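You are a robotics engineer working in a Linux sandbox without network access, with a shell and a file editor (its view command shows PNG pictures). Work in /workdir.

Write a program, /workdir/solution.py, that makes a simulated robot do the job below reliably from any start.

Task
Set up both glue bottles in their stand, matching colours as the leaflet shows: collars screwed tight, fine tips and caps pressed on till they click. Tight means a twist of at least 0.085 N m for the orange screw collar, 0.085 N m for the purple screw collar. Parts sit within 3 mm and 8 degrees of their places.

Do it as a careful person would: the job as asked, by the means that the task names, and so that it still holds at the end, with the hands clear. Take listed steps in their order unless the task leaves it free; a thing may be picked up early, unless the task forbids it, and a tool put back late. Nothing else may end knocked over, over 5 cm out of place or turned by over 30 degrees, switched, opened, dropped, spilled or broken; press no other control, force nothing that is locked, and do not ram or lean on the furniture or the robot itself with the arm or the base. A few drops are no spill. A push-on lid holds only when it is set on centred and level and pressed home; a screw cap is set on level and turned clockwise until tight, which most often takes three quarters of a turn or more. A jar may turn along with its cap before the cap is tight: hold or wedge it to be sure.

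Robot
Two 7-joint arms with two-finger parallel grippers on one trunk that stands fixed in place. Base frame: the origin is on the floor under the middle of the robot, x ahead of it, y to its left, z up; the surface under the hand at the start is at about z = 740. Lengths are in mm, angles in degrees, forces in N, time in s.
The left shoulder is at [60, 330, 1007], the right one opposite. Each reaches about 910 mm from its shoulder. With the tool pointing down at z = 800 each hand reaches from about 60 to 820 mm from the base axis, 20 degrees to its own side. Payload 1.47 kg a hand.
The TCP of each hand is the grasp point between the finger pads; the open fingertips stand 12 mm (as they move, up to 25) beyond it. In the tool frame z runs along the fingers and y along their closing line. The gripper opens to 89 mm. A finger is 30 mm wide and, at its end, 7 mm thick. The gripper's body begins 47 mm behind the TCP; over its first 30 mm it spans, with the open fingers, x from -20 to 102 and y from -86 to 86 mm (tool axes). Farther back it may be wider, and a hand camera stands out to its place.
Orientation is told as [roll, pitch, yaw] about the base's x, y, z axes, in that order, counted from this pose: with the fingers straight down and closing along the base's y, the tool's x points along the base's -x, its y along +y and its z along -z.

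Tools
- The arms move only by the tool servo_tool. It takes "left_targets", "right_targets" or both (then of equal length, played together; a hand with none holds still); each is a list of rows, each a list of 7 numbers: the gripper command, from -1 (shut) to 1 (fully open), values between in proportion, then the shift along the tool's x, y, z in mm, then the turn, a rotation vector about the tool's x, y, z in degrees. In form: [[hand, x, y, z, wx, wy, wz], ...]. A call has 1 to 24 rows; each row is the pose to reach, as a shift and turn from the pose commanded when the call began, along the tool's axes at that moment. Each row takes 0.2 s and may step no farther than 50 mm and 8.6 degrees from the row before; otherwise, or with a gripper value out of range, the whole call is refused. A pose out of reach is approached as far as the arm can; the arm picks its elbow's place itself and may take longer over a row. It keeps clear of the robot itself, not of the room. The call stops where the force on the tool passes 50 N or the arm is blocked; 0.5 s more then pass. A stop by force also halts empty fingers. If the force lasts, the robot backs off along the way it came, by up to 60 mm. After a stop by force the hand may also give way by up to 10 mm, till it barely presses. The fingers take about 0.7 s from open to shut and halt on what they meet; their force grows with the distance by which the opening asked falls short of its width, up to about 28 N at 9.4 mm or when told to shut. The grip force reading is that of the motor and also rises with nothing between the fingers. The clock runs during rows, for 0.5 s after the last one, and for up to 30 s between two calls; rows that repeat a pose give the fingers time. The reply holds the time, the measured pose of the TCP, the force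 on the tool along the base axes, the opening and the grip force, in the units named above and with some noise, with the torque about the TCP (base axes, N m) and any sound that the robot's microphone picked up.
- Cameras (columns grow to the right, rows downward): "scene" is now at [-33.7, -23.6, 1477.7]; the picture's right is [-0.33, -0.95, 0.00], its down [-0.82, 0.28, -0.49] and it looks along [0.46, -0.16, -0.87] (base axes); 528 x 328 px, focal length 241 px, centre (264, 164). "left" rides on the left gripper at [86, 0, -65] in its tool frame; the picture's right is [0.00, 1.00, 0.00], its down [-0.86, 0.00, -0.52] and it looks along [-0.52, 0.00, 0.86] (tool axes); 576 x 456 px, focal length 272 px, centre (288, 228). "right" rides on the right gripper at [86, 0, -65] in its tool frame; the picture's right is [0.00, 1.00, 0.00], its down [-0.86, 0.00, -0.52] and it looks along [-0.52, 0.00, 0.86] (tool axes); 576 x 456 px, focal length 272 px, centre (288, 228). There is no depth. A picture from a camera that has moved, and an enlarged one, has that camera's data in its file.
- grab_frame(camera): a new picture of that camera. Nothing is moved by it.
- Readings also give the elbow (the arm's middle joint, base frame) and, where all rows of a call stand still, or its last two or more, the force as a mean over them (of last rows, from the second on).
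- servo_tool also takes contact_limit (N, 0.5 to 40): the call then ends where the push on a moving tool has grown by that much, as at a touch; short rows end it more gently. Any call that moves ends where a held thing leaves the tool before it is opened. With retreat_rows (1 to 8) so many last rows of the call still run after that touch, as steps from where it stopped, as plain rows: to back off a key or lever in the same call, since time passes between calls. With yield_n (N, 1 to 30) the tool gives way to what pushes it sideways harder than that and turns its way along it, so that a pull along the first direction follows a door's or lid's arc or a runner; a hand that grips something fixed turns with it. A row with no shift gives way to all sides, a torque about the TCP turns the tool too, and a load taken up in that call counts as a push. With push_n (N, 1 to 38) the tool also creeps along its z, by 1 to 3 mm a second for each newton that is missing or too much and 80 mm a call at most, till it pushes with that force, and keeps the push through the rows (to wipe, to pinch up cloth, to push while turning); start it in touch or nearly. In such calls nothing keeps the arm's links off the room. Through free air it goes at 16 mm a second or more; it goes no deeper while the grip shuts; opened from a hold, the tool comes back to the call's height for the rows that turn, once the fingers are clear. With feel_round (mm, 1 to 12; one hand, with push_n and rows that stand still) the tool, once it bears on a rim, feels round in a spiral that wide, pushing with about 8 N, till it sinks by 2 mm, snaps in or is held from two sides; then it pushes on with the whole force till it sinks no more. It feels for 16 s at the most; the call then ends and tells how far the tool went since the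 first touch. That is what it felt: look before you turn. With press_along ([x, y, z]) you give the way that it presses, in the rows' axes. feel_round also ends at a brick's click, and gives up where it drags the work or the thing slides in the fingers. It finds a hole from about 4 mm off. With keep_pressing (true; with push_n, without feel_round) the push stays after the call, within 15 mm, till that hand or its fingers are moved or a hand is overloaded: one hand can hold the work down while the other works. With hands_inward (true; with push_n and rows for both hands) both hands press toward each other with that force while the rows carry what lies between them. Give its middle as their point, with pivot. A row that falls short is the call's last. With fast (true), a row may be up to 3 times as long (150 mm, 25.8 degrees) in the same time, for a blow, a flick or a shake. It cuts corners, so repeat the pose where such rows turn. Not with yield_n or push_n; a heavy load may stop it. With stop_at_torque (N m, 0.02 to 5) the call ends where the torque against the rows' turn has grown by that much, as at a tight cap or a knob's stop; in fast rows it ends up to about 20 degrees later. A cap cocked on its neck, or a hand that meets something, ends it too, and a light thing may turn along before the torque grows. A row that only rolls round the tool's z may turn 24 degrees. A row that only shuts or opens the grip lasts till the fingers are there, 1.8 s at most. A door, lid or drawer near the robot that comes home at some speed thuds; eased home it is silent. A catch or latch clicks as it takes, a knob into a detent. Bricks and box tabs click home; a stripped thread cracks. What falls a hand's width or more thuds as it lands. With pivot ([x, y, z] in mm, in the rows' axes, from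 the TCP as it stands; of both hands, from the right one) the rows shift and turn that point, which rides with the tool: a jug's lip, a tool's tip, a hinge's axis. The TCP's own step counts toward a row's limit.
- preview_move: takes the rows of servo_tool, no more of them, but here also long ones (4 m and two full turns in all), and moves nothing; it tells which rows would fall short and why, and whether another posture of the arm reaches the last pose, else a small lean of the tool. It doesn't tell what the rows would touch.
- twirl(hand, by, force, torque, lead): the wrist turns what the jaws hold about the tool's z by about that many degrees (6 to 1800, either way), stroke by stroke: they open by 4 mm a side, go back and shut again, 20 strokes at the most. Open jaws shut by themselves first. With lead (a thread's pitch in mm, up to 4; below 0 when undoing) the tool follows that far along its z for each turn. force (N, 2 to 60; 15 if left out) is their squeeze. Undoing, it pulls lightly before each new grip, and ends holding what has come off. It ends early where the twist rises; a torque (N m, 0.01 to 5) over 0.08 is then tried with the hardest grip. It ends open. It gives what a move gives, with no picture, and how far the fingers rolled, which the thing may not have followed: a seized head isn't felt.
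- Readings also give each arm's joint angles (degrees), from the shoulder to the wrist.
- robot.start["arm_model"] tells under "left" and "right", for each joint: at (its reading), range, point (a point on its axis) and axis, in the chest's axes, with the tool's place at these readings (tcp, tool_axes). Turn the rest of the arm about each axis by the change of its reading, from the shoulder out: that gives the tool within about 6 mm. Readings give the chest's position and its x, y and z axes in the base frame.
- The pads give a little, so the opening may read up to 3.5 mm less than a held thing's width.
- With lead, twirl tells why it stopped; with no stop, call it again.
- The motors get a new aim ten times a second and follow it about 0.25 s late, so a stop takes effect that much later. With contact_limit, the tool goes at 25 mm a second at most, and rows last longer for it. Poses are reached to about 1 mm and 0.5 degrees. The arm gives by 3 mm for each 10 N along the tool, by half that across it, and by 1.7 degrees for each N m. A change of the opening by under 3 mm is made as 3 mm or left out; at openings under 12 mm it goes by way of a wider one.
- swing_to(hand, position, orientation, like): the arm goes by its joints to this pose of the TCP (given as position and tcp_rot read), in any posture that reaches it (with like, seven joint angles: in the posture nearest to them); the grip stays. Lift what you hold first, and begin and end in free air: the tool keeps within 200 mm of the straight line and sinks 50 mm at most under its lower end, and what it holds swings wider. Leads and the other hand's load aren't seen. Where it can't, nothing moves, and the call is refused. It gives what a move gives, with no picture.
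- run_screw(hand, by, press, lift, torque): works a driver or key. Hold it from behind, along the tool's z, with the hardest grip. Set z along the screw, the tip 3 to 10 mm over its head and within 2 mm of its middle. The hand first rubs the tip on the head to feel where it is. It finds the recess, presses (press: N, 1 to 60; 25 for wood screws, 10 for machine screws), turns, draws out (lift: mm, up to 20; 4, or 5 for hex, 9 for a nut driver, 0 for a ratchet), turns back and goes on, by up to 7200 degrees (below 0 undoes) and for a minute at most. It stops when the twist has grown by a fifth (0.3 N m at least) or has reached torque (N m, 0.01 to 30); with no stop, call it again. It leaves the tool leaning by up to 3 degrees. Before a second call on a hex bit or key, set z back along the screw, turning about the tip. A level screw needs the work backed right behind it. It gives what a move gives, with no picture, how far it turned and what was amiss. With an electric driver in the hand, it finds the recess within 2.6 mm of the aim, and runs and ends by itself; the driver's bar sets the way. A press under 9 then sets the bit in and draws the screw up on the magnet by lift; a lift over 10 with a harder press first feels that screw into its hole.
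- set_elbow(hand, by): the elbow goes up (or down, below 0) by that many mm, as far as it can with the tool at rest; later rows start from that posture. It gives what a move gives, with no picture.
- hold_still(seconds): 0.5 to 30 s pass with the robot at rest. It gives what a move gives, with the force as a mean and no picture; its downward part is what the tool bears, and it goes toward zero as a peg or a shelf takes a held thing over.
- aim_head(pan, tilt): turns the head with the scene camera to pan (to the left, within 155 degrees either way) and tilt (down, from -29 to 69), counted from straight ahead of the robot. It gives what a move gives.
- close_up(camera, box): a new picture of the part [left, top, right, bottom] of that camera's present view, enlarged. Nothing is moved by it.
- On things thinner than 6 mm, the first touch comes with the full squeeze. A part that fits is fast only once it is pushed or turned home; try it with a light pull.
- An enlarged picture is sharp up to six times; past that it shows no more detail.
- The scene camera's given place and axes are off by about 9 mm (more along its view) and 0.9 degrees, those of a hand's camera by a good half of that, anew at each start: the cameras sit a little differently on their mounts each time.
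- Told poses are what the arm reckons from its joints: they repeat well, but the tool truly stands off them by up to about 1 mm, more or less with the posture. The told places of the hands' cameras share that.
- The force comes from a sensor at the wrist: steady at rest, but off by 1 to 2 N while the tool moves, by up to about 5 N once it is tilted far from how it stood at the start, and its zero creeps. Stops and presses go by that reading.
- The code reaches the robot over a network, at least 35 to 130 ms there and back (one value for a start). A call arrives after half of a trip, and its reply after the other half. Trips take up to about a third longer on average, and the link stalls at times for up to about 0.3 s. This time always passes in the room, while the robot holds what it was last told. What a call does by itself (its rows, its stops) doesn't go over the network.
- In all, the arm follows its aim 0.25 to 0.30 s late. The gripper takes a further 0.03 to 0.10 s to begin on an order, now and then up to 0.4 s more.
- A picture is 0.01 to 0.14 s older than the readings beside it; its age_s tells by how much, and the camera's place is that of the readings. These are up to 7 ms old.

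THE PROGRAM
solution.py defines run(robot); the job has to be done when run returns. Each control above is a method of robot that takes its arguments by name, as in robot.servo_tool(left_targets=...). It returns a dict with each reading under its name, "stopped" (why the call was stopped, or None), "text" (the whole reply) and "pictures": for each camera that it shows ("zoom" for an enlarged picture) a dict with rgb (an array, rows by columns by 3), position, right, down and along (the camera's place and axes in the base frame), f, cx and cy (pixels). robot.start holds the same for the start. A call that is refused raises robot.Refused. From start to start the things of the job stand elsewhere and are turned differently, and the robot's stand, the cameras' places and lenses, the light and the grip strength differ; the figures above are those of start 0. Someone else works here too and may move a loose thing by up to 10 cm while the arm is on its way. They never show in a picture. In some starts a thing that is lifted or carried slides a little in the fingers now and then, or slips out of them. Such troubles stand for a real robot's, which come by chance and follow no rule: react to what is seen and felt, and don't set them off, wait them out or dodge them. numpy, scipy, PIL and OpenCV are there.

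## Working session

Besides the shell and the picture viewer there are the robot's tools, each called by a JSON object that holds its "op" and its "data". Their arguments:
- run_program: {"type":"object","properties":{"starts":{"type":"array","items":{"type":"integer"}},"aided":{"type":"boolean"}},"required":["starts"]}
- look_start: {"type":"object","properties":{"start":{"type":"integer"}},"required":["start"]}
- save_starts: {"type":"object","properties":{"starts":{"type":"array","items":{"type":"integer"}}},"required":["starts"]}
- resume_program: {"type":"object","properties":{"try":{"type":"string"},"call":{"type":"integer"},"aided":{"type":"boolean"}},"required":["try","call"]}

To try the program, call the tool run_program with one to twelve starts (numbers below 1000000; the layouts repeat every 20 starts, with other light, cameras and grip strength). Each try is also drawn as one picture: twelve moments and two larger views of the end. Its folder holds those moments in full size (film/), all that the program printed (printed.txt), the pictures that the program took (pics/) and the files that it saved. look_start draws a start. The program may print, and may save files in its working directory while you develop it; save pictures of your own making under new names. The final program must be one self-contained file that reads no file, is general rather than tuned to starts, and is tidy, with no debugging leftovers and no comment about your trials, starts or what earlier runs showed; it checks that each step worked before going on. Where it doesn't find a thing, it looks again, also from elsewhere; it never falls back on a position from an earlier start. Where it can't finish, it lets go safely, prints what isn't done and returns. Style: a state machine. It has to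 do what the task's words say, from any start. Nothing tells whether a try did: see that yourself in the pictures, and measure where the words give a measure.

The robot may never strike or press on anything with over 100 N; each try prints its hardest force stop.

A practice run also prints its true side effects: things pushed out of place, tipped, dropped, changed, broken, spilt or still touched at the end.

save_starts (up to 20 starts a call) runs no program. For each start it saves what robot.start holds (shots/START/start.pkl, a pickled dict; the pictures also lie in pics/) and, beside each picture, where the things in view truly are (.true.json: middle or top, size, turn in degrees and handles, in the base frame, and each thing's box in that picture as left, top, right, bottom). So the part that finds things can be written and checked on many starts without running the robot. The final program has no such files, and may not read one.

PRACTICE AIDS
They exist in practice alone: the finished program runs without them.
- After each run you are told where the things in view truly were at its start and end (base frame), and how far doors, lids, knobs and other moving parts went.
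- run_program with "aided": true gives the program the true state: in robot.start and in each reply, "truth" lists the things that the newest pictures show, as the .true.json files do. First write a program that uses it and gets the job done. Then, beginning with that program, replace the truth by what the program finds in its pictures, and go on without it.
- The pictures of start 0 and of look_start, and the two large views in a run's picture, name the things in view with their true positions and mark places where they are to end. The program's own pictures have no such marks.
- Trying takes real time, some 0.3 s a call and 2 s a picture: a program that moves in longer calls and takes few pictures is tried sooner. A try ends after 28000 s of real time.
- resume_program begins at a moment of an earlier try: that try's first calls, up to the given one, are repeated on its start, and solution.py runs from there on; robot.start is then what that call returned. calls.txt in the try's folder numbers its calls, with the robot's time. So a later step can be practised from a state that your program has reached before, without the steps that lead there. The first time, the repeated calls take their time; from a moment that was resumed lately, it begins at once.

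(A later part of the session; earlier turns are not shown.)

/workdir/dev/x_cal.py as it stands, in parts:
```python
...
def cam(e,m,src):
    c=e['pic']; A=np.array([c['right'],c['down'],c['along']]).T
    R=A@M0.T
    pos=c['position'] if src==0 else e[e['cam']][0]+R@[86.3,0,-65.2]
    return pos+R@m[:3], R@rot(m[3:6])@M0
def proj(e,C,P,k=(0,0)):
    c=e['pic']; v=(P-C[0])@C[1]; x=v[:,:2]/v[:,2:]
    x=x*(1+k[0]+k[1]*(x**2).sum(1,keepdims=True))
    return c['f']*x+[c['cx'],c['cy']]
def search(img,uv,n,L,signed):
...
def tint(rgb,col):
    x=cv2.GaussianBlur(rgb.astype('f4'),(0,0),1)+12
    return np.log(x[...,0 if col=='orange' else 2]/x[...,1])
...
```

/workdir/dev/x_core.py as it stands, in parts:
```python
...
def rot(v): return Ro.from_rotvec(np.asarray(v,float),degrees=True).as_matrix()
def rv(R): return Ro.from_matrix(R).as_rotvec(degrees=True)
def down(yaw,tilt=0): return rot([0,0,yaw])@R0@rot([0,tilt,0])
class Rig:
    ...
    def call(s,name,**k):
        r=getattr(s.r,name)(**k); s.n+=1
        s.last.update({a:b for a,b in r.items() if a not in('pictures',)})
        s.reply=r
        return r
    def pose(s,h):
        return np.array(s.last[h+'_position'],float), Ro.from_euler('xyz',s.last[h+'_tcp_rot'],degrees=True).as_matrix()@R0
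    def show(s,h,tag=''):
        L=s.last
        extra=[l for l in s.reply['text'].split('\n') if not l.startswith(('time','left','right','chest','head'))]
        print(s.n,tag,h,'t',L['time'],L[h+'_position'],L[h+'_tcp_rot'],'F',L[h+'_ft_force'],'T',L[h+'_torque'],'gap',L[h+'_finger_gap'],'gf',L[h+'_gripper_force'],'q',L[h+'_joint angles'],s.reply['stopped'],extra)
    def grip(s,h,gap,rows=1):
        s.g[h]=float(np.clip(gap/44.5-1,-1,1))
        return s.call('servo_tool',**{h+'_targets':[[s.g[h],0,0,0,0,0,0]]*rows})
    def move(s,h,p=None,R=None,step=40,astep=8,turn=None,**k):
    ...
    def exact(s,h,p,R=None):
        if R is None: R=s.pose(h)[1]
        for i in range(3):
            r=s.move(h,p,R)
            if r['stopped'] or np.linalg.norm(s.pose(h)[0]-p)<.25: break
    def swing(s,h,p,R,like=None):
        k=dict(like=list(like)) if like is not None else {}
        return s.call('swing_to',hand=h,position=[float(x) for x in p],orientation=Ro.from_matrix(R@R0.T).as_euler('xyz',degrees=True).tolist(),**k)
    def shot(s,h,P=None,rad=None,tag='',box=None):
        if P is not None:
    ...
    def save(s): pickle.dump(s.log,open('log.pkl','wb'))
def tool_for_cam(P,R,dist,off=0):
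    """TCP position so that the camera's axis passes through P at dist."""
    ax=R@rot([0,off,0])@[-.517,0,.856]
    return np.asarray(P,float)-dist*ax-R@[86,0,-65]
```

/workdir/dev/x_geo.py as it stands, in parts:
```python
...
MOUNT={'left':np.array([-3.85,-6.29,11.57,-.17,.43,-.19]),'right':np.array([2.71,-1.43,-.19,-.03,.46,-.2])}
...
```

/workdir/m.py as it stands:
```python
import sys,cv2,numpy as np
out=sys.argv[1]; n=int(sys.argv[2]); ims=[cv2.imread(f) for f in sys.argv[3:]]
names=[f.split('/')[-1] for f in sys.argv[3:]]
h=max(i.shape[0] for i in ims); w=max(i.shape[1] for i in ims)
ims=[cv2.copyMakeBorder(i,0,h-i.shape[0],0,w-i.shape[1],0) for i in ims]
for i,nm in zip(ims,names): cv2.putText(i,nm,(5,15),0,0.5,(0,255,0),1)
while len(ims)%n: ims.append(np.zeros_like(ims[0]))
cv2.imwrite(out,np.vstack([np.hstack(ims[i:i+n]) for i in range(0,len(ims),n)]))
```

View /workdir/v/a.png

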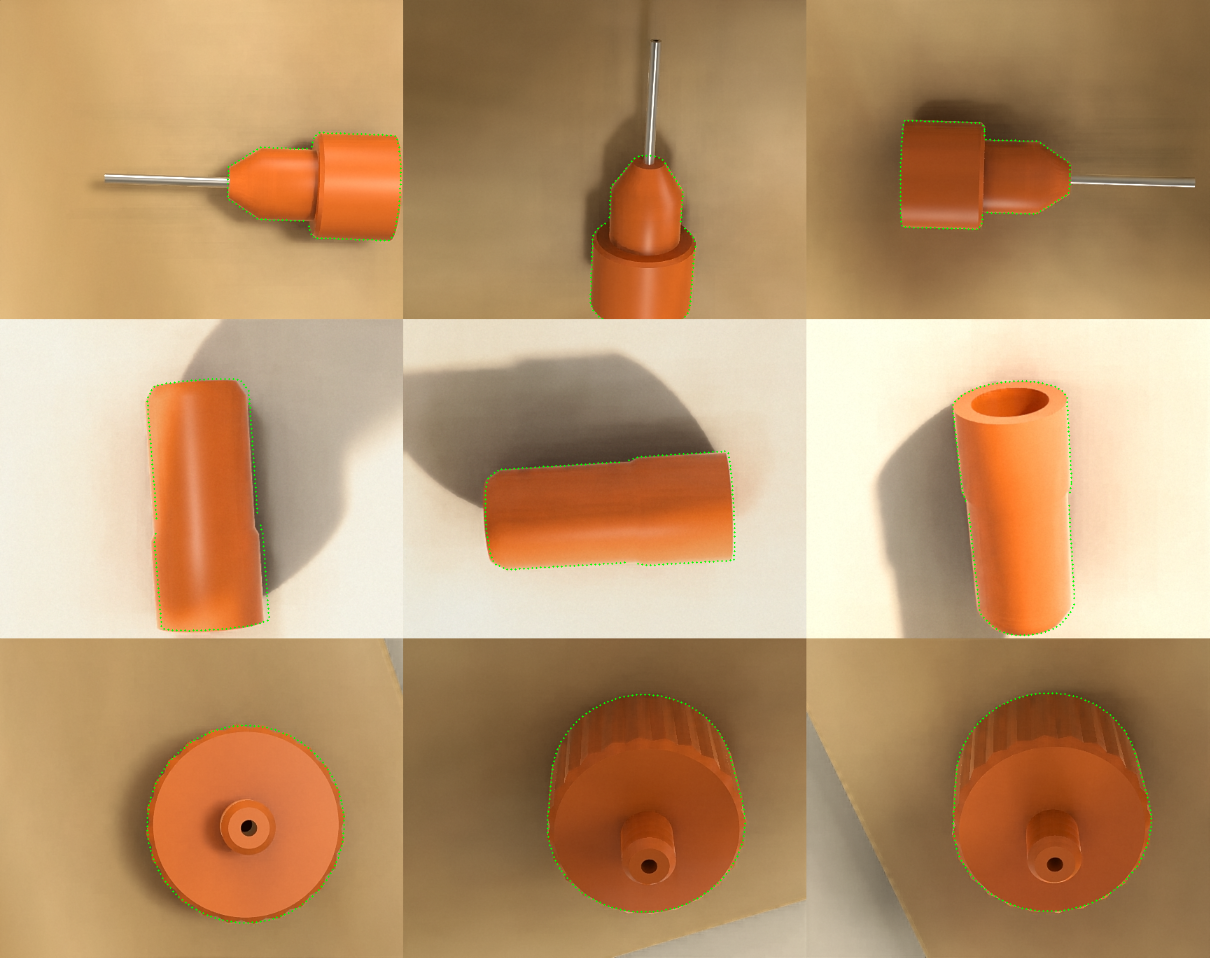

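```bash
cd /workdir; cat > dev/x_bot.py <<'E'
import sys,pickle; sys.path.insert(0,'dev')
from x_geo import *
L=pickle.load(open('runs/004_start0/log.pkl','rb'))
E=[e for e in L if e['tag']=='bottle']
T=np.arange(96)/96*2*np.pi
def sup(a,b,n,z):
    r=(abs(np.cos(T)/a)**n+abs(np.sin(T)/b)**n)**(-1/n)
    return np.c_[r*np.cos(T),r*np.sin(T),np.full(len(T),z)]
def curves(x):
    R=rot([0,0,x[3]]); a,b,n,z0,z1,rn,zn,ri=x[4:]
    return [c@R.T+[x[0],x[1],749.8] for c in[sup(a,b,n,z0),sup(a,b,n,z1),sup(rn,rn,2,zn),sup(ri,ri,2,zn)]]
x=np.array([464.6,-249,0,-125,21,12.5,2.7,4,50,8,77,6.5]); x0=x.copy()
for it,Lr in enumerate([14,12,10,8,6,5,4,4,3,3]):
    obs=[]
    for e in E:
        C=cam(e,MOUNT['right'],1)
        for k,P in enumerate(curves(x)):
            tg3=np.roll(P,-1,0)-np.roll(P,1,0); n3=np.cross(tg3,[0,0,1]); n3/=np.linalg.norm(n3,axis=1)[:,None]
            v=C[0]-P; v/=np.linalg.norm(v,axis=1)[:,None]
            vis=(n3*v).sum(1)>.08 if k<2 else np.ones(len(P),bool)
            if not vis.any(): continue
            uv=proj(e,C,P); tg=np.roll(uv,-1,0)-np.roll(uv,1,0); n=tg[:,::-1]*[1,-1]; n/=np.linalg.norm(n,axis=1)[:,None]
            if k<2:
                n*=np.sign(((proj(e,C,P+[0,0,2*k-1])-uv)*n).sum(1))[:,None]
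                d,b,ok=search(tint(e['pic']['rgb'],'orange'),uv,n,Lr,True)
            else: d,b,ok=search(cv2.GaussianBlur(e['pic']['rgb'].astype('f4'),(0,0),1),uv,n,min(Lr,4),False)
            obs.append((e,C,k,uv+d[:,None]*n,n,ok&vis))
    def res(z):
        c=curves(z)
        return np.concatenate([(((proj(e,C,c[k])-q)*n).sum(1))[ok] for e,C,k,q,n,ok in obs]+[(z-x0)*.1])
    s=least_squares(res,x,loss='soft_l1',f_scale=Lr/8,x_scale='jac'); x=s.x
print(x,np.median(abs(s.fun)))
ims=[]
for e in E:
    im=cv2.resize(e['pic']['rgb'][...,::-1],None,fx=2,fy=2)
    for P in curves(x):
        for q in proj(e,cam(e,MOUNT['right'],1),P)[::2]: cv2.circle(im,tuple(int(2*t) for t in q),1,(255,0,0),-1)
    ims.append(im[180:800,330:830])
cv2.imwrite('v/a.png',np.hstack(ims))
E
python3 dev/x_bot.py
```

```text
[ 464.76 -248.25    0.   -123.81   21.62   13.33    2.52   10.74   54.4     6.55   76.32    6.55] 0.9754907762263197
```

View /workdir/v/a.png

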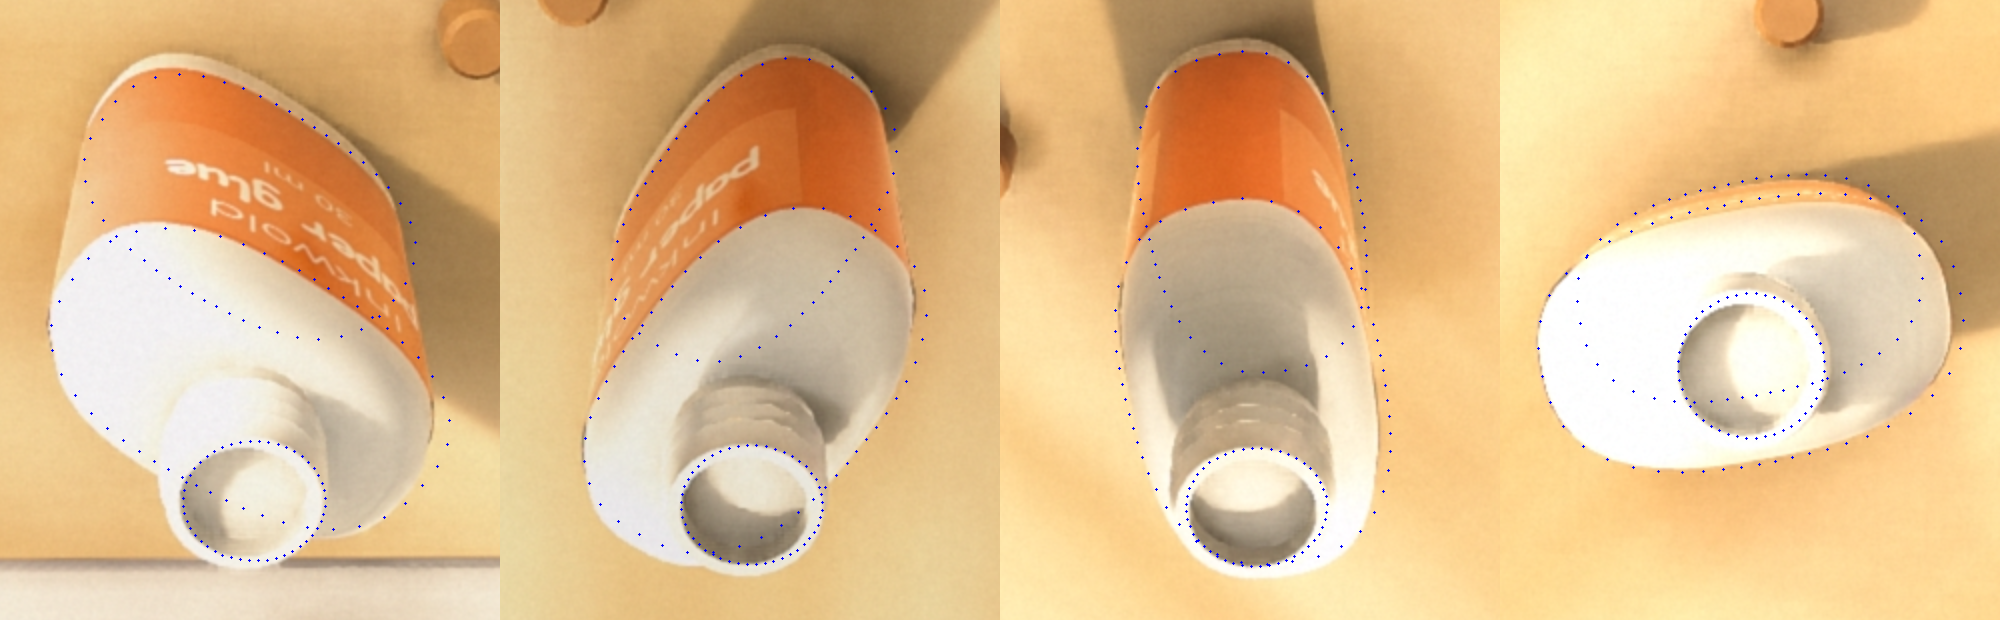

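```bash
cd /workdir; cat > dev/e2.py <<'E'
def run(robot):
    g=Rig(robot)
    try: go(g)
    finally: g.save()
def tr(g,word):
    r=g.call('grab_frame',camera='scene')
    for t in r['truth']:
        if word in t['name']: print('   T',t['name'],t['centre'],t['yaw'],t['tilt'],t['foot_top_z'])
def go(g):
    g.swing('left',[350,330,1000],down(90))
    h='right'
    R=down(-125)
    g.swing(h,[464.8,-248.3,900],R); g.grip(h,50)
    g.exact(h,np.array([464.8,-248.3,810]),R); g.show(h,'at')
    g.grip(h,0); g.show(h,'shut')
    g.move(h,[464.8,-248.3,880],R); g.show(h,'lifted')
    g.shot(h,tag='held bottle')
    R=down(-90)
    g.exact(h,np.array([429.6,-31,860]),R); g.show(h,'over')
    g.shot(h,[429.6,-31,810],60,tag='held bottle')
    for yaw,t in [(90,-40),(130,-40)]:
        Rl=down(yaw,t); P=[430,-30,830]
        g.swing('left',tool_for_cam(P,Rl,260,5),Rl); g.show('left'); g.shot('left',P,60,tag='bottle side')
    g.exact(h,np.array([429.6,-31,843]),R)
    g.move(h,[429.6,-31,805],R,step=3,contact_limit=6); g.show(h,'down')
    g.shot('left',P,60,tag='bottle side')
    z=g.pose(h)[0][2]
    g.call('servo_tool',right_targets=[[-1,0,0,0,0,0,0]]*6,push_n=10); g.show(h,'push')
    g.grip(h,50); g.show(h,'open')
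    g.move(h,[429.6,-31,900],R); g.move(h,[400,-300,950],R)
    tr(g,'orange')
    for yaw,t in [(130,-40),(90,-40),(30,-40)]:
        Rl=down(yaw,t); P=[430,-30,800]
        g.swing('left',tool_for_cam(P,Rl,230,5),Rl); g.show('left'); g.shot('left',P,45,tag='bottle seated')
    h='left'
    R=down(90)
    g.move(h,g.pose(h)[0]+[0,0,60])
    g.swing(h,[292.1,-1.5,850],R); g.grip(h,45)
    g.exact(h,np.array([292.1,-1.5,749+25+3]),R); g.grip(h,0); g.show(h,'collar shut')
    g.move(h,[292.1,-1.5,900],R); g.shot(h,g.pose(h)[0]-[0,0,18],30,tag='held collar')
    g.exact(h,np.array([430.2,-29.55,835+28]),R); g.shot(h,g.pose(h)[0]-[0,0,25],30,tag='collar over')
    Rr=down(-120,-45); P=[430,-30,830]
    g.swing('right',tool_for_cam(P,Rr,230,5),Rr); g.shot('right',P,35,tag='collar side')
    g.move(h,[430.2,-29.55,815+28],R,step=2,contact_limit=4); g.show(h,'collar down')
    g.shot('right',P,35,tag='collar side')
E
cat dev/x_core.py dev/e2.py > solution.py
```

```text
(no output)
```

{"op": "run_program", "data": {"starts": [0], "aided": true}}

```text
start 0: the program crashed; ended at 16 s after 14 calls; force stops 0; side effects: gb orange is still touched; picture: runs/005_start0/film.png
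truly, at the start (base frame, mm): orange label glue bottle middle [465.0, -248.0, 787.0], turned -125.0 degrees; purple label glue bottle middle [565.0, -231.0, 778.0], turned -159.0 degrees; orange screw collar middle [292.0, -2.0, 761.0], turned -7.0 degrees; orange fine tip middle [418.0, 109.0, 756.0], turned 68.0 degrees; orange tall cap middle [393.0, -405.0, 747.0], turned 104.0 degrees; purple screw collar middle [325.0, -400.0, 752.0], turned -55.0 degrees; purple tall cap middle [252.0, 172.0, 752.0], turned 112.0 degrees; foam sticker f middle [540.0, -573.0, 754.0], turned -90.0 degrees; glue bottle stand middle [430.0, -70.0, 763.0], turned -90.0 degrees; red foam heart middle [537.0, -639.0, 754.0], turned -90.0 degrees; foam sticker p middle [618.0, -573.0, 754.0], turned -90.0 degrees; glue parts board middle [395.0, -70.0, 749.0], turned -90.0 degrees; foam sticker c middle [618.0, -639.0, 754.0], turned -90.0 degrees; foam sticker o middle [540.0, -705.0, 754.0], turned -90.0 degrees; glue bottle leaflet middle [712.0, -109.0, 873.0], turned -92.0 degrees; foam sticker r middle [696.0, -573.0, 754.0], turned -90.0 degrees
truly, at the end (base frame, mm): orange label glue bottle middle [430.0, -32.0, 837.0], turned -90.0 degrees; purple label glue bottle middle [565.0, -231.0, 778.0], turned -159.0 degrees; orange screw collar middle [292.0, -2.0, 761.0], turned -7.0 degrees; orange fine tip middle [418.0, 109.0, 756.0], turned 68.0 degrees; orange tall cap middle [393.0, -405.0, 747.0], turned 104.0 degrees; purple screw collar middle [325.0, -400.0, 752.0], turned -55.0 degrees; purple tall cap middle [252.0, 172.0, 752.0], turned 112.0 degrees; glue bottle stand middle [430.0, -70.0, 763.0], turned -90.0 degrees; glue parts board middle [395.0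, -70.0, 749.0], turned -90.0 degrees; glue bottle leaflet middle [712.0, -109.0, 873.0], turned -92.0 degrees
6 at right t 10.3 [465.4, -247.8, 810.7] [0.2, 0.0, -125.1] F [-0.3, -0.2, 0.2] T [0.03, -0.05, 0.0] gap 50.0 gf 0.0 q [16.4, 5.0, -4.8, 140.2, 0.5, 34.8, -43.8] None []
7 shut right t 11.5 [465.5, -247.8, 810.8] [0.2, 0.0, -124.7] F [0.1, -0.3, 0.6] T [0.02, 0.0, -0.01] gap 25.2 gf 28.1 q [16.3, 5.0, -4.8, 140.2, 0.4, 34.8, -44.1] None []
8 lifted right t 12.5 [463.9, -248.9, 879.7] [-0.1, 0.1, -125.2] F [-0.2, -0.1, -0.5] T [0.02, -0.01, -0.02] gap 25.2 gf 27.9 q [16.0, -4.0, -4.7, 136.9, -0.2, 47.1, -43.3] None []
12 over right t 15.9 [430.1, -31.4, 860.2] [0.1, -0.4, -90.0] F [-0.2, -0.2, -0.2] T [0.04, -0.03, 0.0] gap 24.8 gf 27.8 q [29.6, 9.4, 9.6, 124.4, -2.7, 46.5, -49.1] None []
Traceback (most recent call last):
  File "solution.py", line 61, in run
    try: go(g)
         ~~^^^
  File "solution.py", line 81, in go
    g.swing('left',tool_for_cam(P,Rl,260,5),Rl); g.show('left'); g.shot('left',P,60,tag='bottle side')
    ~~~~~~~^^^^^^^^^^^^^^^^^^^^^^^^^^^^^^^^^^^^
  File "solution.py", line 42, in swing
    return s.call('swing_to',hand=h,position=[float(x) for x in p],orientation=Ro.from_matrix(R@R0.T).as_euler('xyz',degrees=True).tolist(),**k)
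           ~~~~~~^^^^^^^^^^^^^^^^^^^^^^^^^^^^^^^^^^^^^^^^^^^^^^^^^^^^^^^^^^^^^^^^^^^^^^^^^^^^^^^^^^^^^^^^^^^^^^^^^^^^^^^^^^^^^^^^^^^^^^^^^^^^^^^
  File "solution.py", line 12, in call
    r=getattr(s.r,name)(**k); s.n+=1
Refused: it found no way there; nothing moved
```

```bash
cd /workdir; cat > dev/e3.py <<'E'
def run(robot):
    g=Rig(robot); h='left'
    g.swing(h,[430,0,900],down(90)); p0=g.pose(h)[0]; print(p0)
    def rd(tag): print(tag,g.pose(h)[0]-p0,g.last[h+'_tcp_rot'],g.last['time'])
    for i in range(3): g.call('hold_still',seconds=.5); rd('hold')
    g.call('servo_tool',left_targets=[[1,0,0,0,0,0,0]]); rd('zero')
    for d in [(0,0,10),(0,0,0),(0,0,0),(.5,0,0),(.5,0,0),(0,0,0),(-.5,0,0),(-.5,0,0),(0,0,0),(0,.3,0),(0,.3,0),(0,.3,0),(0,-.3,0),(0,-.3,0),(0,-.3,0),(0,0,.3),(0,0,.3),(0,0,-.3),(0,0,-.3),(0,40,0),(0,0,0),(0,-40,0),(0,0,0),(0,0,0),(0,0,-10)]:
        g.call('servo_tool',left_targets=[[1,*d,0,0,0]]); rd(d)
    for w in [(0,.3,0),(0,.3,0),(0,-.3,0),(0,-.3,0),(.3,0,0),(-.3,0,0),(0,0,.5),(0,0,-.5)]:
        g.call('servo_tool',left_targets=[[1,0,0,0,*w]]); rd(w)
    g.call('servo_tool',left_targets=[[1,0,0,2*i,0,0,0] for i in range(1,11)]+[[1,0,0,20,0,0,0]]*3); rd('slow20')
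    g.call('hold_still',seconds=.5); rd('hold')
    print(g.call('preview_move',left_targets=[[1,0,300,0,0,0,200]])['text'])
    print(g.call('preview_move',left_targets=[[1,0,-100,0,0,0,-100]])['text'])
E
cat dev/x_core.py dev/e3.py > solution.py
```

```text
(no output)
```

{"op": "run_program", "data": {"starts": [0], "aided": true}}

```text
start 0: the program ran to its end; ended at 37 s after 42 calls; force stops 0; side effects: none; picture: runs/006_start0/film.png
truly, at the start (base frame, mm): orange label glue bottle middle [465.0, -248.0, 787.0], turned -125.0 degrees; purple label glue bottle middle [565.0, -231.0, 778.0], turned -159.0 degrees; orange screw collar middle [292.0, -2.0, 761.0], turned -7.0 degrees; orange fine tip middle [418.0, 109.0, 756.0], turned 68.0 degrees; orange tall cap middle [393.0, -405.0, 747.0], turned 104.0 degrees; purple screw collar middle [325.0, -400.0, 752.0], turned -55.0 degrees; purple tall cap middle [252.0, 172.0, 752.0], turned 112.0 degrees; foam sticker f middle [540.0, -573.0, 754.0], turned -90.0 degrees; glue bottle stand middle [430.0, -70.0, 763.0], turned -90.0 degrees; red foam heart middle [537.0, -639.0, 754.0], turned -90.0 degrees; foam sticker p middle [618.0, -573.0, 754.0], turned -90.0 degrees; glue parts board middle [395.0, -70.0, 749.0], turned -90.0 degrees; foam sticker c middle [618.0, -639.0, 754.0], turned -90.0 degrees; foam sticker o middle [540.0, -705.0, 754.0], turned -90.0 degrees; glue bottle leaflet middle [712.0, -109.0, 873.0], turned -92.0 degrees; foam sticker r middle [696.0, -573.0, 754.0], turned -90.0 degrees
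truly, at the end (base frame, mm): orange label glue bottle middle [465.0, -248.0, 787.0], turned -125.0 degrees; purple label glue bottle middle [565.0, -231.0, 778.0], turned -159.0 degrees; orange screw collar middle [292.0, -2.0, 761.0], turned -7.0 degrees; orange fine tip middle [418.0, 109.0, 756.0], turned 68.0 degrees; orange tall cap middle [393.0, -405.0, 747.0], turned 104.0 degrees; purple screw collar middle [325.0, -400.0, 752.0], turned -55.0 degrees; purple tall cap middle [252.0, 172.0, 752.0], turned 112.0 degrees; glue bottle stand middle [430.0, -70.0, 763.0], turned -90.0 degrees; glue parts board middle [395.0, -70.0, 749.0], turned -90.0 degrees; foam sticker f middle [540.0, -573.0, 754.0], turned -90.0 degrees; glue bottle leaflet middle [712.0, -109.0, 873.0], turned -92.0 degrees; red foam heart middle [537.0, -639.0, 754.0], turned -90.0 degrees; foam sticker p middle [618.0, -573.0, 754.0], turned -90.0 degrees; foam sticker c middle [618.0, -639.0, 754.0], turned -90.0 degrees; foam sticker o middle [540.0, -705.0, 754.0], turned -90.0 degrees; foam sticker r middle [696.0, -573.0, 754.0], turned -90.0 degrees
[429.5  -0.2 899.8]
hold [0.1 0.  0.3] [-0.2, -0.1, 89.8] 3.6
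hold [0.1 0.  0.2] [-0.2, -0.2, 89.8] 4.7
hold [0.1 0.  0.2] [-0.2, -0.2, 89.8] 5.7
zero [0.1 0.  0.2] [-0.2, -0.2, 89.8] 6.5
(0, 0, 10) [  0.5  -0.2 -10.1] [-0.2, -0.2, 89.8] 7.3
(0, 0, 0) [  0.4  -0.2 -10. ] [-0.2, -0.2, 89.8] 8.1
(0, 0, 0) [ 0.4 -0.2 -9.9] [-0.2, -0.1, 89.8] 8.9
(0.5, 0, 0) [  0.4  -0.2 -10. ] [-0.2, -0.2, 89.8] 9.7
(0.5, 0, 0) [  0.4  -0.2 -10. ] [-0.2, -0.2, 89.8] 10.5
(0, 0, 0) [  0.4  -0.2 -10. ] [-0.2, -0.2, 89.8] 11.3
(-0.5, 0, 0) [  0.4  -0.2 -10. ] [-0.2, -0.2, 89.8] 12.1
(-0.5, 0, 0) [  0.4  -0.2 -10. ] [-0.2, -0.2, 89.8] 12.9
(0, 0, 0) [  0.4  -0.2 -10. ] [-0.2, -0.2, 89.8] 13.7
(0, 0.3, 0) [  0.4  -0.2 -10. ] [-0.2, -0.2, 89.8] 14.4
(0, 0.3, 0) [  0.4  -0.2 -10. ] [-0.2, -0.2, 89.8] 15.2
(0, 0.3, 0) [-1.1  0.2 -9.9] [-0.2, -0.2, 89.7] 16.0
(0, -0.3, 0) [-0.9  0.2 -9.8] [-0.2, -0.2, 89.7] 16.8
(0, -0.3, 0) [  0.1  -0.2 -10. ] [-0.2, -0.2, 89.8] 17.6
(0, -0.3, 0) [  0.   -0.2 -10.1] [-0.2, -0.2, 89.8] 18.4
(0, 0, 0.3) [  0.   -0.2 -10. ] [-0.2, -0.2, 89.8] 19.2
(0, 0, 0.3) [  0.   -0.2 -10.1] [-0.2, -0.2, 89.8] 20.0
(0, 0, -0.3) [  0.   -0.2 -10.1] [-0.2, -0.2, 89.8] 20.8
(0, 0, -0.3) [  0.   -0.2 -10.1] [-0.2, -0.2, 89.8] 21.6
(0, 40, 0) [-39.5  -0.1  -9.7] [-0.3, -0.1, 89.8] 22.4
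(0, 0, 0) [-39.2  -0.3  -9.5] [-0.2, -0.1, 89.8] 23.2
(0, -40, 0) [ 0.9 -0.2 -9.6] [-0.1, -0.1, 89.7] 24.0
(0, 0, 0) [ 0.5  0.  -9.9] [-0.2, -0.2, 89.8] 24.8
(0, 0, 0) [ 0.5  0.  -9.8] [-0.2, -0.1, 89.8] 25.6
(0, 0, -10) [0.4 0.  0.1] [-0.2, -0.1, 89.7] 26.4
(0, 0.3, 0) [0.5 0.1 0. ] [0.0, 0.3, 90.3] 27.1
(0, 0.3, 0) [0.5 0.1 0.1] [0.0, 0.3, 90.3] 27.9
(0, -0.3, 0) [0.5 0.1 0. ] [0.0, 0.3, 90.3] 28.7
(0, -0.3, 0) [0.5 0.1 0.1] [0.0, 0.3, 90.3] 29.5
(0.3, 0, 0) [ 0.5 -0.1  0.1] [-0.2, -0.2, 89.7] 30.3
(-0.3, 0, 0) [0.5 0.  0. ] [-0.2, -0.1, 89.8] 31.1
(0, 0, 0.5) [0.5 0.  0.1] [-0.2, -0.1, 89.8] 31.9
(0, 0, -0.5) [0.5 0.  0.1] [-0.2, -0.1, 89.8] 32.7
slow20 [  0.    0.1 -20.1] [-0.2, -0.1, 89.8] 35.9
hold [  0.    0.1 -20.2] [-0.2, -0.1, 89.7] 37.0
every row is in reach
every row is in reach
```

```bash
cd /workdir; head -12 runs/006_start0/printed.txt
```

```text
[429.5  -0.2 899.8]
hold [0.1 0.  0.3] [-0.2, -0.1, 89.8] 3.6
hold [0.1 0.  0.2] [-0.2, -0.2, 89.8] 4.7
hold [0.1 0.  0.2] [-0.2, -0.2, 89.8] 5.7
zero [0.1 0.  0.2] [-0.2, -0.2, 89.8] 6.5
(0, 0, 10) [  0.5  -0.2 -10.1] [-0.2, -0.2, 89.8] 7.3
(0, 0, 0) [  0.4  -0.2 -10. ] [-0.2, -0.2, 89.8] 8.1
(0, 0, 0) [ 0.4 -0.2 -9.9] [-0.2, -0.1, 89.8] 8.9
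(0.5, 0, 0) [  0.4  -0.2 -10. ] [-0.2, -0.2, 89.8] 9.7
(0.5, 0, 0) [  0.4  -0.2 -10. ] [-0.2, -0.2, 89.8] 10.5
(0, 0, 0) [  0.4  -0.2 -10. ] [-0.2, -0.2, 89.8] 11.3
(-0.5, 0, 0) [  0.4  -0.2 -10. ] [-0.2, -0.2, 89.8] 12.1
```

```bash
cd /workdir; cat > dev/e3.py <<'E'
def run(robot):
    g=Rig(robot); h='left'
    g.swing(h,[430,0,900],down(90)); p0=np.array([430,0,900.]); R=down(90)
    c=np.zeros(3); out=[]
    def go(rows,**k):
        nonlocal c
        g.call('servo_tool',left_targets=[[1,*map(float,r),0,0,0] for r in rows],**k); c=c+rows[-1]
        return np.r_[R.T@(g.pose(h)[0]-p0)-c, rv(R.T@g.pose(h)[1])]
    for ax in (0,1):
        e=np.eye(3)[ax]
        print('ramp',ax)
        for i in range(12): print(' ',go([e*.25]),g.last['left_joint angles'])
        print('hop',ax)
        for i in range(8): print(' ',go([e*.25+[0,0,-4],e*.25]))
        print('slow hop',ax)
        for i in range(5): print(' ',go([e*.25+[0,0,-6]]+[e*.25+[0,0,-z] for z in (5,4,3,2,1,0)]))
    print('limit')
    for i in range(6): print(' ',go([np.array([0,0,z]) for z in (1,2,3)],contact_limit=4))
E
cat dev/x_core.py dev/e3.py > solution.py
```

```text
(no output)
```

{"op": "run_program", "data": {"starts": [0], "aided": true}}

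```text
start 0: the program ran to its end; ended at 65 s after 57 calls; force stops 0; side effects: none; picture: runs/007_start0/film.png
truly, at the start (base frame, mm): orange label glue bottle middle [465.0, -248.0, 787.0], turned -125.0 degrees; purple label glue bottle middle [565.0, -231.0, 778.0], turned -159.0 degrees; orange screw collar middle [292.0, -2.0, 761.0], turned -7.0 degrees; orange fine tip middle [418.0, 109.0, 756.0], turned 68.0 degrees; orange tall cap middle [393.0, -405.0, 747.0], turned 104.0 degrees; purple screw collar middle [325.0, -400.0, 752.0], turned -55.0 degrees; purple tall cap middle [252.0, 172.0, 752.0], turned 112.0 degrees; foam sticker f middle [540.0, -573.0, 754.0], turned -90.0 degrees; glue bottle stand middle [430.0, -70.0, 763.0], turned -90.0 degrees; red foam heart middle [537.0, -639.0, 754.0], turned -90.0 degrees; foam sticker p middle [618.0, -573.0, 754.0], turned -90.0 degrees; glue parts board middle [395.0, -70.0, 749.0], turned -90.0 degrees; foam sticker c middle [618.0, -639.0, 754.0], turned -90.0 degrees; foam sticker o middle [540.0, -705.0, 754.0], turned -90.0 degrees; glue bottle leaflet middle [712.0, -109.0, 873.0], turned -92.0 degrees; foam sticker r middle [696.0, -573.0, 754.0], turned -90.0 degrees
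truly, at the end (base frame, mm): orange label glue bottle middle [465.0, -248.0, 787.0], turned -125.0 degrees; purple label glue bottle middle [565.0, -231.0, 778.0], turned -159.0 degrees; orange screw collar middle [292.0, -2.0, 761.0], turned -7.0 degrees; orange fine tip middle [418.0, 109.0, 756.0], turned 68.0 degrees; orange tall cap middle [393.0, -405.0, 747.0], turned 104.0 degrees; purple screw collar middle [325.0, -400.0, 752.0], turned -55.0 degrees; purple tall cap middle [252.0, 172.0, 752.0], turned 112.0 degrees; glue bottle stand middle [430.0, -70.0, 763.0], turned -90.0 degrees; glue parts board middle [395.0, -70.0, 749.0], turned -90.0 degrees; foam sticker f middle [540.0, -573.0, 754.0], turned -90.0 degrees; glue bottle leaflet middle [712.0, -109.0, 873.0], turned -92.0 degrees; red foam heart middle [537.0, -639.0, 754.0], turned -90.0 degrees; foam sticker p middle [618.0, -573.0, 754.0], turned -90.0 degrees; foam sticker c middle [618.0, -639.0, 754.0], turned -90.0 degrees; foam sticker o middle [540.0, -705.0, 754.0], turned -90.0 degrees; foam sticker r middle [696.0, -573.0, 754.0], turned -90.0 degrees
, 9.6, -14.4, 117.0, 2.7, 53.6, -50.2]
  [-0.25  0.1  -0.1   0.2  -0.2   0.2 ] [55.9, 9.6, -14.4, 117.0, 2.7, 53.6, -50.2]
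  [-0.5  0.1 -0.1  0.2 -0.2  0.2] [55.9, 9.6, -14.4, 117.0, 2.7, 53.6, -50.2]
hop 0
  [-0.65 -0.    0.    0.2  -0.2   0.2 ]
  [-0.8 -0.2 -0.2  0.2 -0.2  0.2]
  [-0.75 -0.2  -0.4   0.2  -0.1   0.2 ]
  [-0.7  0.1  0.1  0.2 -0.2  0.2]
  [-0.85 -0.    0.    0.2  -0.2   0.2 ]
  [-1.4  0.2 -0.3  0.2 -0.2  0.2]
  [-0.45 -0.   -0.4   0.2  -0.2   0.2 ]
  [-0.6 -0.1 -0.4  0.2 -0.2  0.2]
slow hop 0
  [-0.95 -0.3  -0.3   0.2  -0.2   0.2 ]
  [-1.2 -0.3  0.1  0.2 -0.2  0.3]
  [-1.45 -0.    0.5   0.2  -0.2   0.2 ]
  [-1.1 -0.2  0.   0.2 -0.2  0.2]
  [-1.35  0.3   0.2   0.2  -0.2   0.2 ]
ramp 1
  [-1.45  0.05  0.1   0.2  -0.2   0.2 ] [54.9, 9.9, -13.2, 116.7, 2.5, 53.7, -49.8]
  [-1.45 -0.2   0.1   0.2  -0.2   0.2 ] [54.9, 9.9, -13.2, 116.7, 2.5, 53.7, -49.8]
  [-1.45 -0.45  0.1   0.2  -0.2   0.2 ] [54.9, 9.9, -13.2, 116.7, 2.5, 53.7, -49.8]
  [-1.45 -0.7   0.1   0.2  -0.2   0.2 ] [54.9, 9.9, -13.2, 116.7, 2.5, 53.7, -49.8]
  [-1.75 -0.15 -0.1   0.2  -0.2   0.3 ] [54.9, 9.7, -13.2, 116.9, 2.4, 53.6, -49.8]
  [-1.85 -0.4  -0.1   0.2  -0.2   0.2 ] [54.9, 9.7, -13.2, 116.9, 2.4, 53.7, -49.8]
  [-1.85 -0.65 -0.1   0.2  -0.2   0.2 ] [54.9, 9.7, -13.2, 116.9, 2.4, 53.7, -49.8]
  [-0.85 -0.5  -0.1   0.2  -0.2   0.3 ] [55.0, 9.8, -13.1, 116.8, 2.4, 53.7, -49.7]
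  [-1.05 -0.85 -0.1   0.2  -0.2   0.2 ] [55.0, 9.8, -13.1, 116.8, 2.4, 53.7, -49.7]
  [-1.15 -0.1  -0.1   0.2  -0.2   0.2 ] [55.0, 9.6, -13.1, 117.0, 2.4, 53.6, -49.6]
  [-1.15 -0.25 -0.1   0.2  -0.2   0.2 ] [55.0, 9.6, -13.1, 117.0, 2.4, 53.6, -49.6]
  [-1.15 -0.5  -0.1   0.2  -0.2   0.2 ] [55.0, 9.6, -13.1, 117.0, 2.4, 53.6, -49.6]
hop 1
  [-1.25 -0.55 -0.3   0.2  -0.2   0.3 ]
  [-1.15 -0.9  -0.6   0.2  -0.1   0.3 ]
  [-1.45 -0.85  0.    0.2  -0.2   0.3 ]
  [-1.45 -1.1  -0.3   0.2  -0.2   0.2 ]
  [-1.35 -0.75 -0.3   0.2  -0.1   0.3 ]
  [-0.95 -1.1  -0.2   0.2  -0.2   0.3 ]
  [-1.25 -0.95  0.4   0.2  -0.2   0.2 ]
  [-1.15 -1.1  -0.3   0.2  -0.1   0.3 ]
slow hop 1
  [-1.25 -1.35  0.2   0.2  -0.2   0.2 ]
  [-1.35 -1.5   0.2   0.2  -0.2   0.2 ]
  [-1.15 -1.15  0.2   0.2  -0.2   0.2 ]
  [-1.35 -1.4   0.3   0.2  -0.2   0.2 ]
  [-1.55 -1.15  0.4   0.2  -0.2   0.2 ]
limit
  [-1.55 -1.35  0.4   0.2  -0.2   0.2 ]
  [-1.55 -1.55 -0.1   0.2  -0.1   0.2 ]
  [-1.75 -1.45  0.3   0.2  -0.1   0.2 ]
  [-1.45 -1.45  0.7   0.2  -0.2   0.3 ]
  [-1.25 -1.35 -0.1   0.2  -0.2   0.3 ]
  [-1.45 -1.55 -0.3   0.2  -0.2   0.3 ]
```

```bash
cd /workdir; head -30 runs/007_start0/printed.txt
```

```text
ramp 0
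  [-0.05  0.4  -0.1   0.2  -0.1   0.2 ] [55.8, 9.3, -14.5, 117.4, 2.6, 53.5, -50.3]
  [-0.3  0.4  0.   0.2 -0.2  0.2] [55.8, 9.3, -14.5, 117.4, 2.6, 53.5, -50.3]
  [-0.55  0.4   0.    0.2  -0.2   0.2 ] [55.8, 9.3, -14.5, 117.4, 2.6, 53.5, -50.3]
  [-0.8  0.4  0.   0.2 -0.2  0.3] [55.8, 9.3, -14.5, 117.4, 2.6, 53.5, -50.3]
  [ 0.25 -0.1  -0.1   0.2  -0.2   0.3 ] [55.8, 9.6, -14.5, 117.1, 2.7, 53.6, -50.3]
  [-0.1 -0.1 -0.1  0.2 -0.2  0.2] [55.8, 9.6, -14.5, 117.1, 2.7, 53.6, -50.3]
  [-0.35 -0.1  -0.1   0.2  -0.2   0.2 ] [55.8, 9.6, -14.5, 117.1, 2.7, 53.6, -50.3]
  [-0.6 -0.1 -0.1  0.2 -0.2  0.2] [55.8, 9.6, -14.5, 117.1, 2.7, 53.6, -50.3]
  [-0.85 -0.1  -0.1   0.2  -0.2   0.3 ] [55.8, 9.6, -14.5, 117.1, 2.7, 53.6, -50.3]
  [ 0.1  0.2 -0.1  0.2 -0.2  0.3] [55.9, 9.6, -14.4, 117.0, 2.7, 53.6, -50.2]
  [-0.25  0.1  -0.1   0.2  -0.2   0.2 ] [55.9, 9.6, -14.4, 117.0, 2.7, 53.6, -50.2]
  [-0.5  0.1 -0.1  0.2 -0.2  0.2] [55.9, 9.6, -14.4, 117.0, 2.7, 53.6, -50.2]
hop 0
  [-0.65 -0.    0.    0.2  -0.2   0.2 ]
  [-0.8 -0.2 -0.2  0.2 -0.2  0.2]
  [-0.75 -0.2  -0.4   0.2  -0.1   0.2 ]
  [-0.7  0.1  0.1  0.2 -0.2  0.2]
  [-0.85 -0.    0.    0.2  -0.2   0.2 ]
  [-1.4  0.2 -0.3  0.2 -0.2  0.2]
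  [-0.45 -0.   -0.4   0.2  -0.2   0.2 ]
  [-0.6 -0.1 -0.4  0.2 -0.2  0.2]
slow hop 0
  [-0.95 -0.3  -0.3   0.2  -0.2   0.2 ]
  [-1.2 -0.3  0.1  0.2 -0.2  0.3]
  [-1.45 -0.    0.5   0.2  -0.2   0.2 ]
  [-1.1 -0.2  0.   0.2 -0.2  0.2]
  [-1.35  0.3   0.2   0.2  -0.2   0.2 ]
ramp 1
  [-1.45  0.05  0.1   0.2  -0.2   0.2 ] [54.9, 9.9, -13.2, 116.7, 2.5, 53.7, -49.8]
```

```bash
cd /workdir; python3 - <<'E'
s=open('dev/e2.py').read()
s=s.replace("[(90,-40),(130,-40)]","[(-90,-30)]").replace("[(130,-40),(90,-40),(30,-40)]","[(-90,-40),(-40,-40),(-130,-30)]").replace("Rr=down(-120,-45)","Rr=down(80,-45)")
s=s.replace("        g.swing('left',tool_for_cam(P,Rl,230,5),Rl); g.show","        try: g.swing('left',tool_for_cam(P,Rl,230,5),Rl)\n        except Exception as e: print(e); continue\n        g.show")
s=s.replace("g.swing('left',tool_for_cam(P,Rl,260,5),Rl)","g.swing('left',tool_for_cam(P,Rl,300,5),Rl)")
open('dev/e2.py','w').write(s)
s=open('dev/x_core.py').read()
s=s.replace("""        for i in range(3):
            r=s.move(h,p,R)
            if r['stopped'] or np.linalg.norm(s.pose(h)[0]-p)<.25: break
""","""        s.move(h,p,R)
        for i in range(5):
            p0,Rc=s.pose(h); d=Rc.T@(p-p0); w=rv(Rc.T@R)
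            if np.linalg.norm(d[:2])<.35 and abs(d[2])<.6: break
            s.call('servo_tool',**{h+'_targets':np.array([[s.g[h],*(d-[0,0,3]),*w],[s.g[h],*d,*w]]).tolist()})
""")
open('dev/x_core.py','w').write(s)
E
cat dev/x_core.py dev/e2.py > solution.py; python3 -c "
import sys; sys.path.insert(0,'dev')
from x_core import *
for y,t,d in [(-90,-30,300),(-90,-40,230),(-40,-40,230),(80,-45,230)]:
  R=down(y,t); p=tool_for_cam([430,-30,815],R,d,5); print(p,R[:,2],p+R@[102,0,-47])"
```

```text
[430.   112.12 968.9 ] [ 0.   -0.5  -0.87] [430.   223.95 958.6 ]
[430.    72.67 913.56] [ 0.   -0.64 -0.77] [430.   181.02 884.  ]
[351.35  36.   913.56] [ 0.49 -0.41 -0.77] [268.35 105.64 884.  ]
[ 410.75 -139.18  904.23] [ 0.12  0.7  -0.71] [ 392.45 -242.94  865.34]
```

{"op": "run_program", "data": {"starts": [0], "aided": true}}

```text
start 0: the program ran to its end; ended at 63 s after 52 calls; force stops 0; side effects: gb orange collar is still touched; picture: runs/008_start0/film.png
truly, at the start (base frame, mm): orange label glue bottle middle [465.0, -248.0, 787.0], turned -125.0 degrees; purple label glue bottle middle [565.0, -231.0, 778.0], turned -159.0 degrees; orange screw collar middle [292.0, -2.0, 761.0], turned -7.0 degrees; orange fine tip middle [418.0, 109.0, 756.0], turned 68.0 degrees; orange tall cap middle [393.0, -405.0, 747.0], turned 104.0 degrees; purple screw collar middle [325.0, -400.0, 752.0], turned -55.0 degrees; purple tall cap middle [252.0, 172.0, 752.0], turned 112.0 degrees; foam sticker f middle [540.0, -573.0, 754.0], turned -90.0 degrees; glue bottle stand middle [430.0, -70.0, 763.0], turned -90.0 degrees; red foam heart middle [537.0, -639.0, 754.0], turned -90.0 degrees; foam sticker p middle [618.0, -573.0, 754.0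], turned -90.0 degrees; glue parts board middle [395.0, -70.0, 749.0], turned -90.0 degrees; foam sticker c middle [618.0, -639.0, 754.0], turned -90.0 degrees; foam sticker o middle [540.0, -705.0, 754.0], turned -90.0 degrees; glue bottle leaflet middle [712.0, -109.0, 873.0], turned -92.0 degrees; foam sticker r middle [696.0, -573.0, 754.0], turned -90.0 degrees
truly, at the end (base frame, mm): orange label glue bottle middle [430.0, -29.0, 793.0], turned -90.0 degrees; purple label glue bottle middle [565.0, -231.0, 778.0], turned -159.0 degrees; orange screw collar middle [430.0, -33.0, 844.0], turned -15.0 degrees; orange fine tip middle [418.0, 109.0, 756.0], turned 68.0 degrees; orange tall cap middle [393.0, -405.0, 747.0], turned 104.0 degrees; purple screw collar middle [325.0, -400.0, 752.0], turned -55.0 degrees; purple fine tip middle [244.0, 38.0, 747.0], turned -116.0 degrees; purple tall cap middle [252.0, 173.0, 752.0], turned 111.0 degrees; glue bottle stand middle [430.0, -70.0, 763.0], turned -90.0 degrees; glue parts board middle [395.0, -70.0, 749.0], turned -90.0 degrees; glue bottle leaflet middle [712.0, -109.0, 873.0], turned -92.0 degrees
3, -1.9, 46.6, -49.5] None []
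15  left t 22.0 [429.9, 111.8, 983.9] [-0.2, -30.0, -89.7] F [-0.1, -0.4, -0.3] T [0.02, -0.01, 0.0] gap 88.8 gf 0.0 q [-5.8, -16.1, 21.8, 134.5, 41.6, 59.2, 84.4] None []
23 down right t 30.7 [430.0, -30.6, 816.6] [0.1, 0.4, -89.7] F [0.1, -0.4, 0.4] T [0.02, -0.02, 0.0] gap 24.8 gf 27.8 q [29.2, 14.2, 9.8, 126.7, -3.3, 39.1, -49.0] stopped in row 12 (right hand): the force on the tool changed by as much as was asked; the commanded pose now lies on the row's line, as far along as the tool got ["stopped in row 12 (right hand): the force on the tool changed by as much as was asked; the commanded pose now lies on the row's line, as far along as the tool got"]
25 push right t 32.6 [430.4, -29.9, 816.2] [0.2, 0.3, -90.3] F [-2.5, -1.3, 9.3] T [-0.12, 0.05, -0.03] gap 24.8 gf 28.1 q [29.4, 14.3, 9.7, 126.5, -3.6, 39.1, -48.2] None []
26 open right t 34.2 [430.4, -30.2, 816.3] [0.0, 0.4, -90.3] F [-0.1, -0.1, -0.1] T [0.03, -0.02, 0.01] gap 49.6 gf 0.0 q [29.3, 14.3, 9.7, 126.5, -3.4, 39.2, -48.4] None []
   T orange label glue bottle [430.0, -29.0, 793.0] -90.0 0 [755.0, 832.0]
   T orange screw collar [292.0, -2.0, 761.0] -7.0 0 [749.0, 773.0]
   T orange fine tip [418.0, 109.0, 756.0] 68.0 90 [747.0, 764.0]
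   T orange tall cap [393.0, -405.0, 747.0] 104.0 90 [740.0, 755.0]
30  left t 38.7 [430.2, 73.0, 899.0] [0.0, -39.9, -90.1] F [-0.2, 0.0, 0.2] T [0.03, -0.04, 0.02] gap 88.8 gf 0.0 q [8.1, -4.0, 13.7, 140.4, 60.2, 44.5, 66.6] None []
32  left t 40.7 [351.6, 36.2, 898.3] [0.1, -39.9, -40.0] F [0.1, -0.2, -0.2] T [0.01, -0.02, 0.0] gap 88.8 gf 0.1 q [-11.8, -39.7, 71.4, 156.8, 98.8, 19.8, 115.8] None []
34  left t 43.1 [483.9, 34.9, 914.8] [0.2, -30.1, -129.9] F [-0.1, 0.1, -0.2] T [-0.02, -0.02, 0.01] gap 88.8 gf 0.0 q [19.6, 17.8, 3.9, 105.4, 29.8, 68.8, 59.7] None []
43 collar shut left t 53.4 [292.1, -1.6, 777.4] [-0.1, 0.2, 90.0] F [0.2, 0.1, 0.0] T [-0.03, 0.04, 0.0] gap 24.0 gf 27.1 q [45.0, 9.0, 9.6, 142.8, -3.0, 28.2, -32.8] None []
51 collar down left t 62.6 [430.4, -29.8, 860.3] [0.0, -0.1, 90.0] F [0.0, 0.1, 0.3] T [0.01, 0.02, 0.01] gap 24.0 gf 28.3 q [38.0, 16.2, 6.6, 115.0, -2.5, 49.1, -44.0] stopped in row 5 (left hand): the force on the tool changed by as much as was asked; the commanded pose now lies on the row's line, as far along as the tool got ["stopped in row 5 (left hand): the force on the tool changed by as much as was asked; the commanded pose now lies on the row's line, as far along as the tool got"]
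```

```bash
cd /workdir; python3 m.py v/a.png 4 $(ls runs/008_start0/pics/*zoom.png) ; tail -5 runs/008_start0/calls.txt
```

```text
48 57.5 s close_up
49 61.1 s swing_to
50 61.1 s close_up
51 62.6 s servo_tool
52 62.6 s close_up
```

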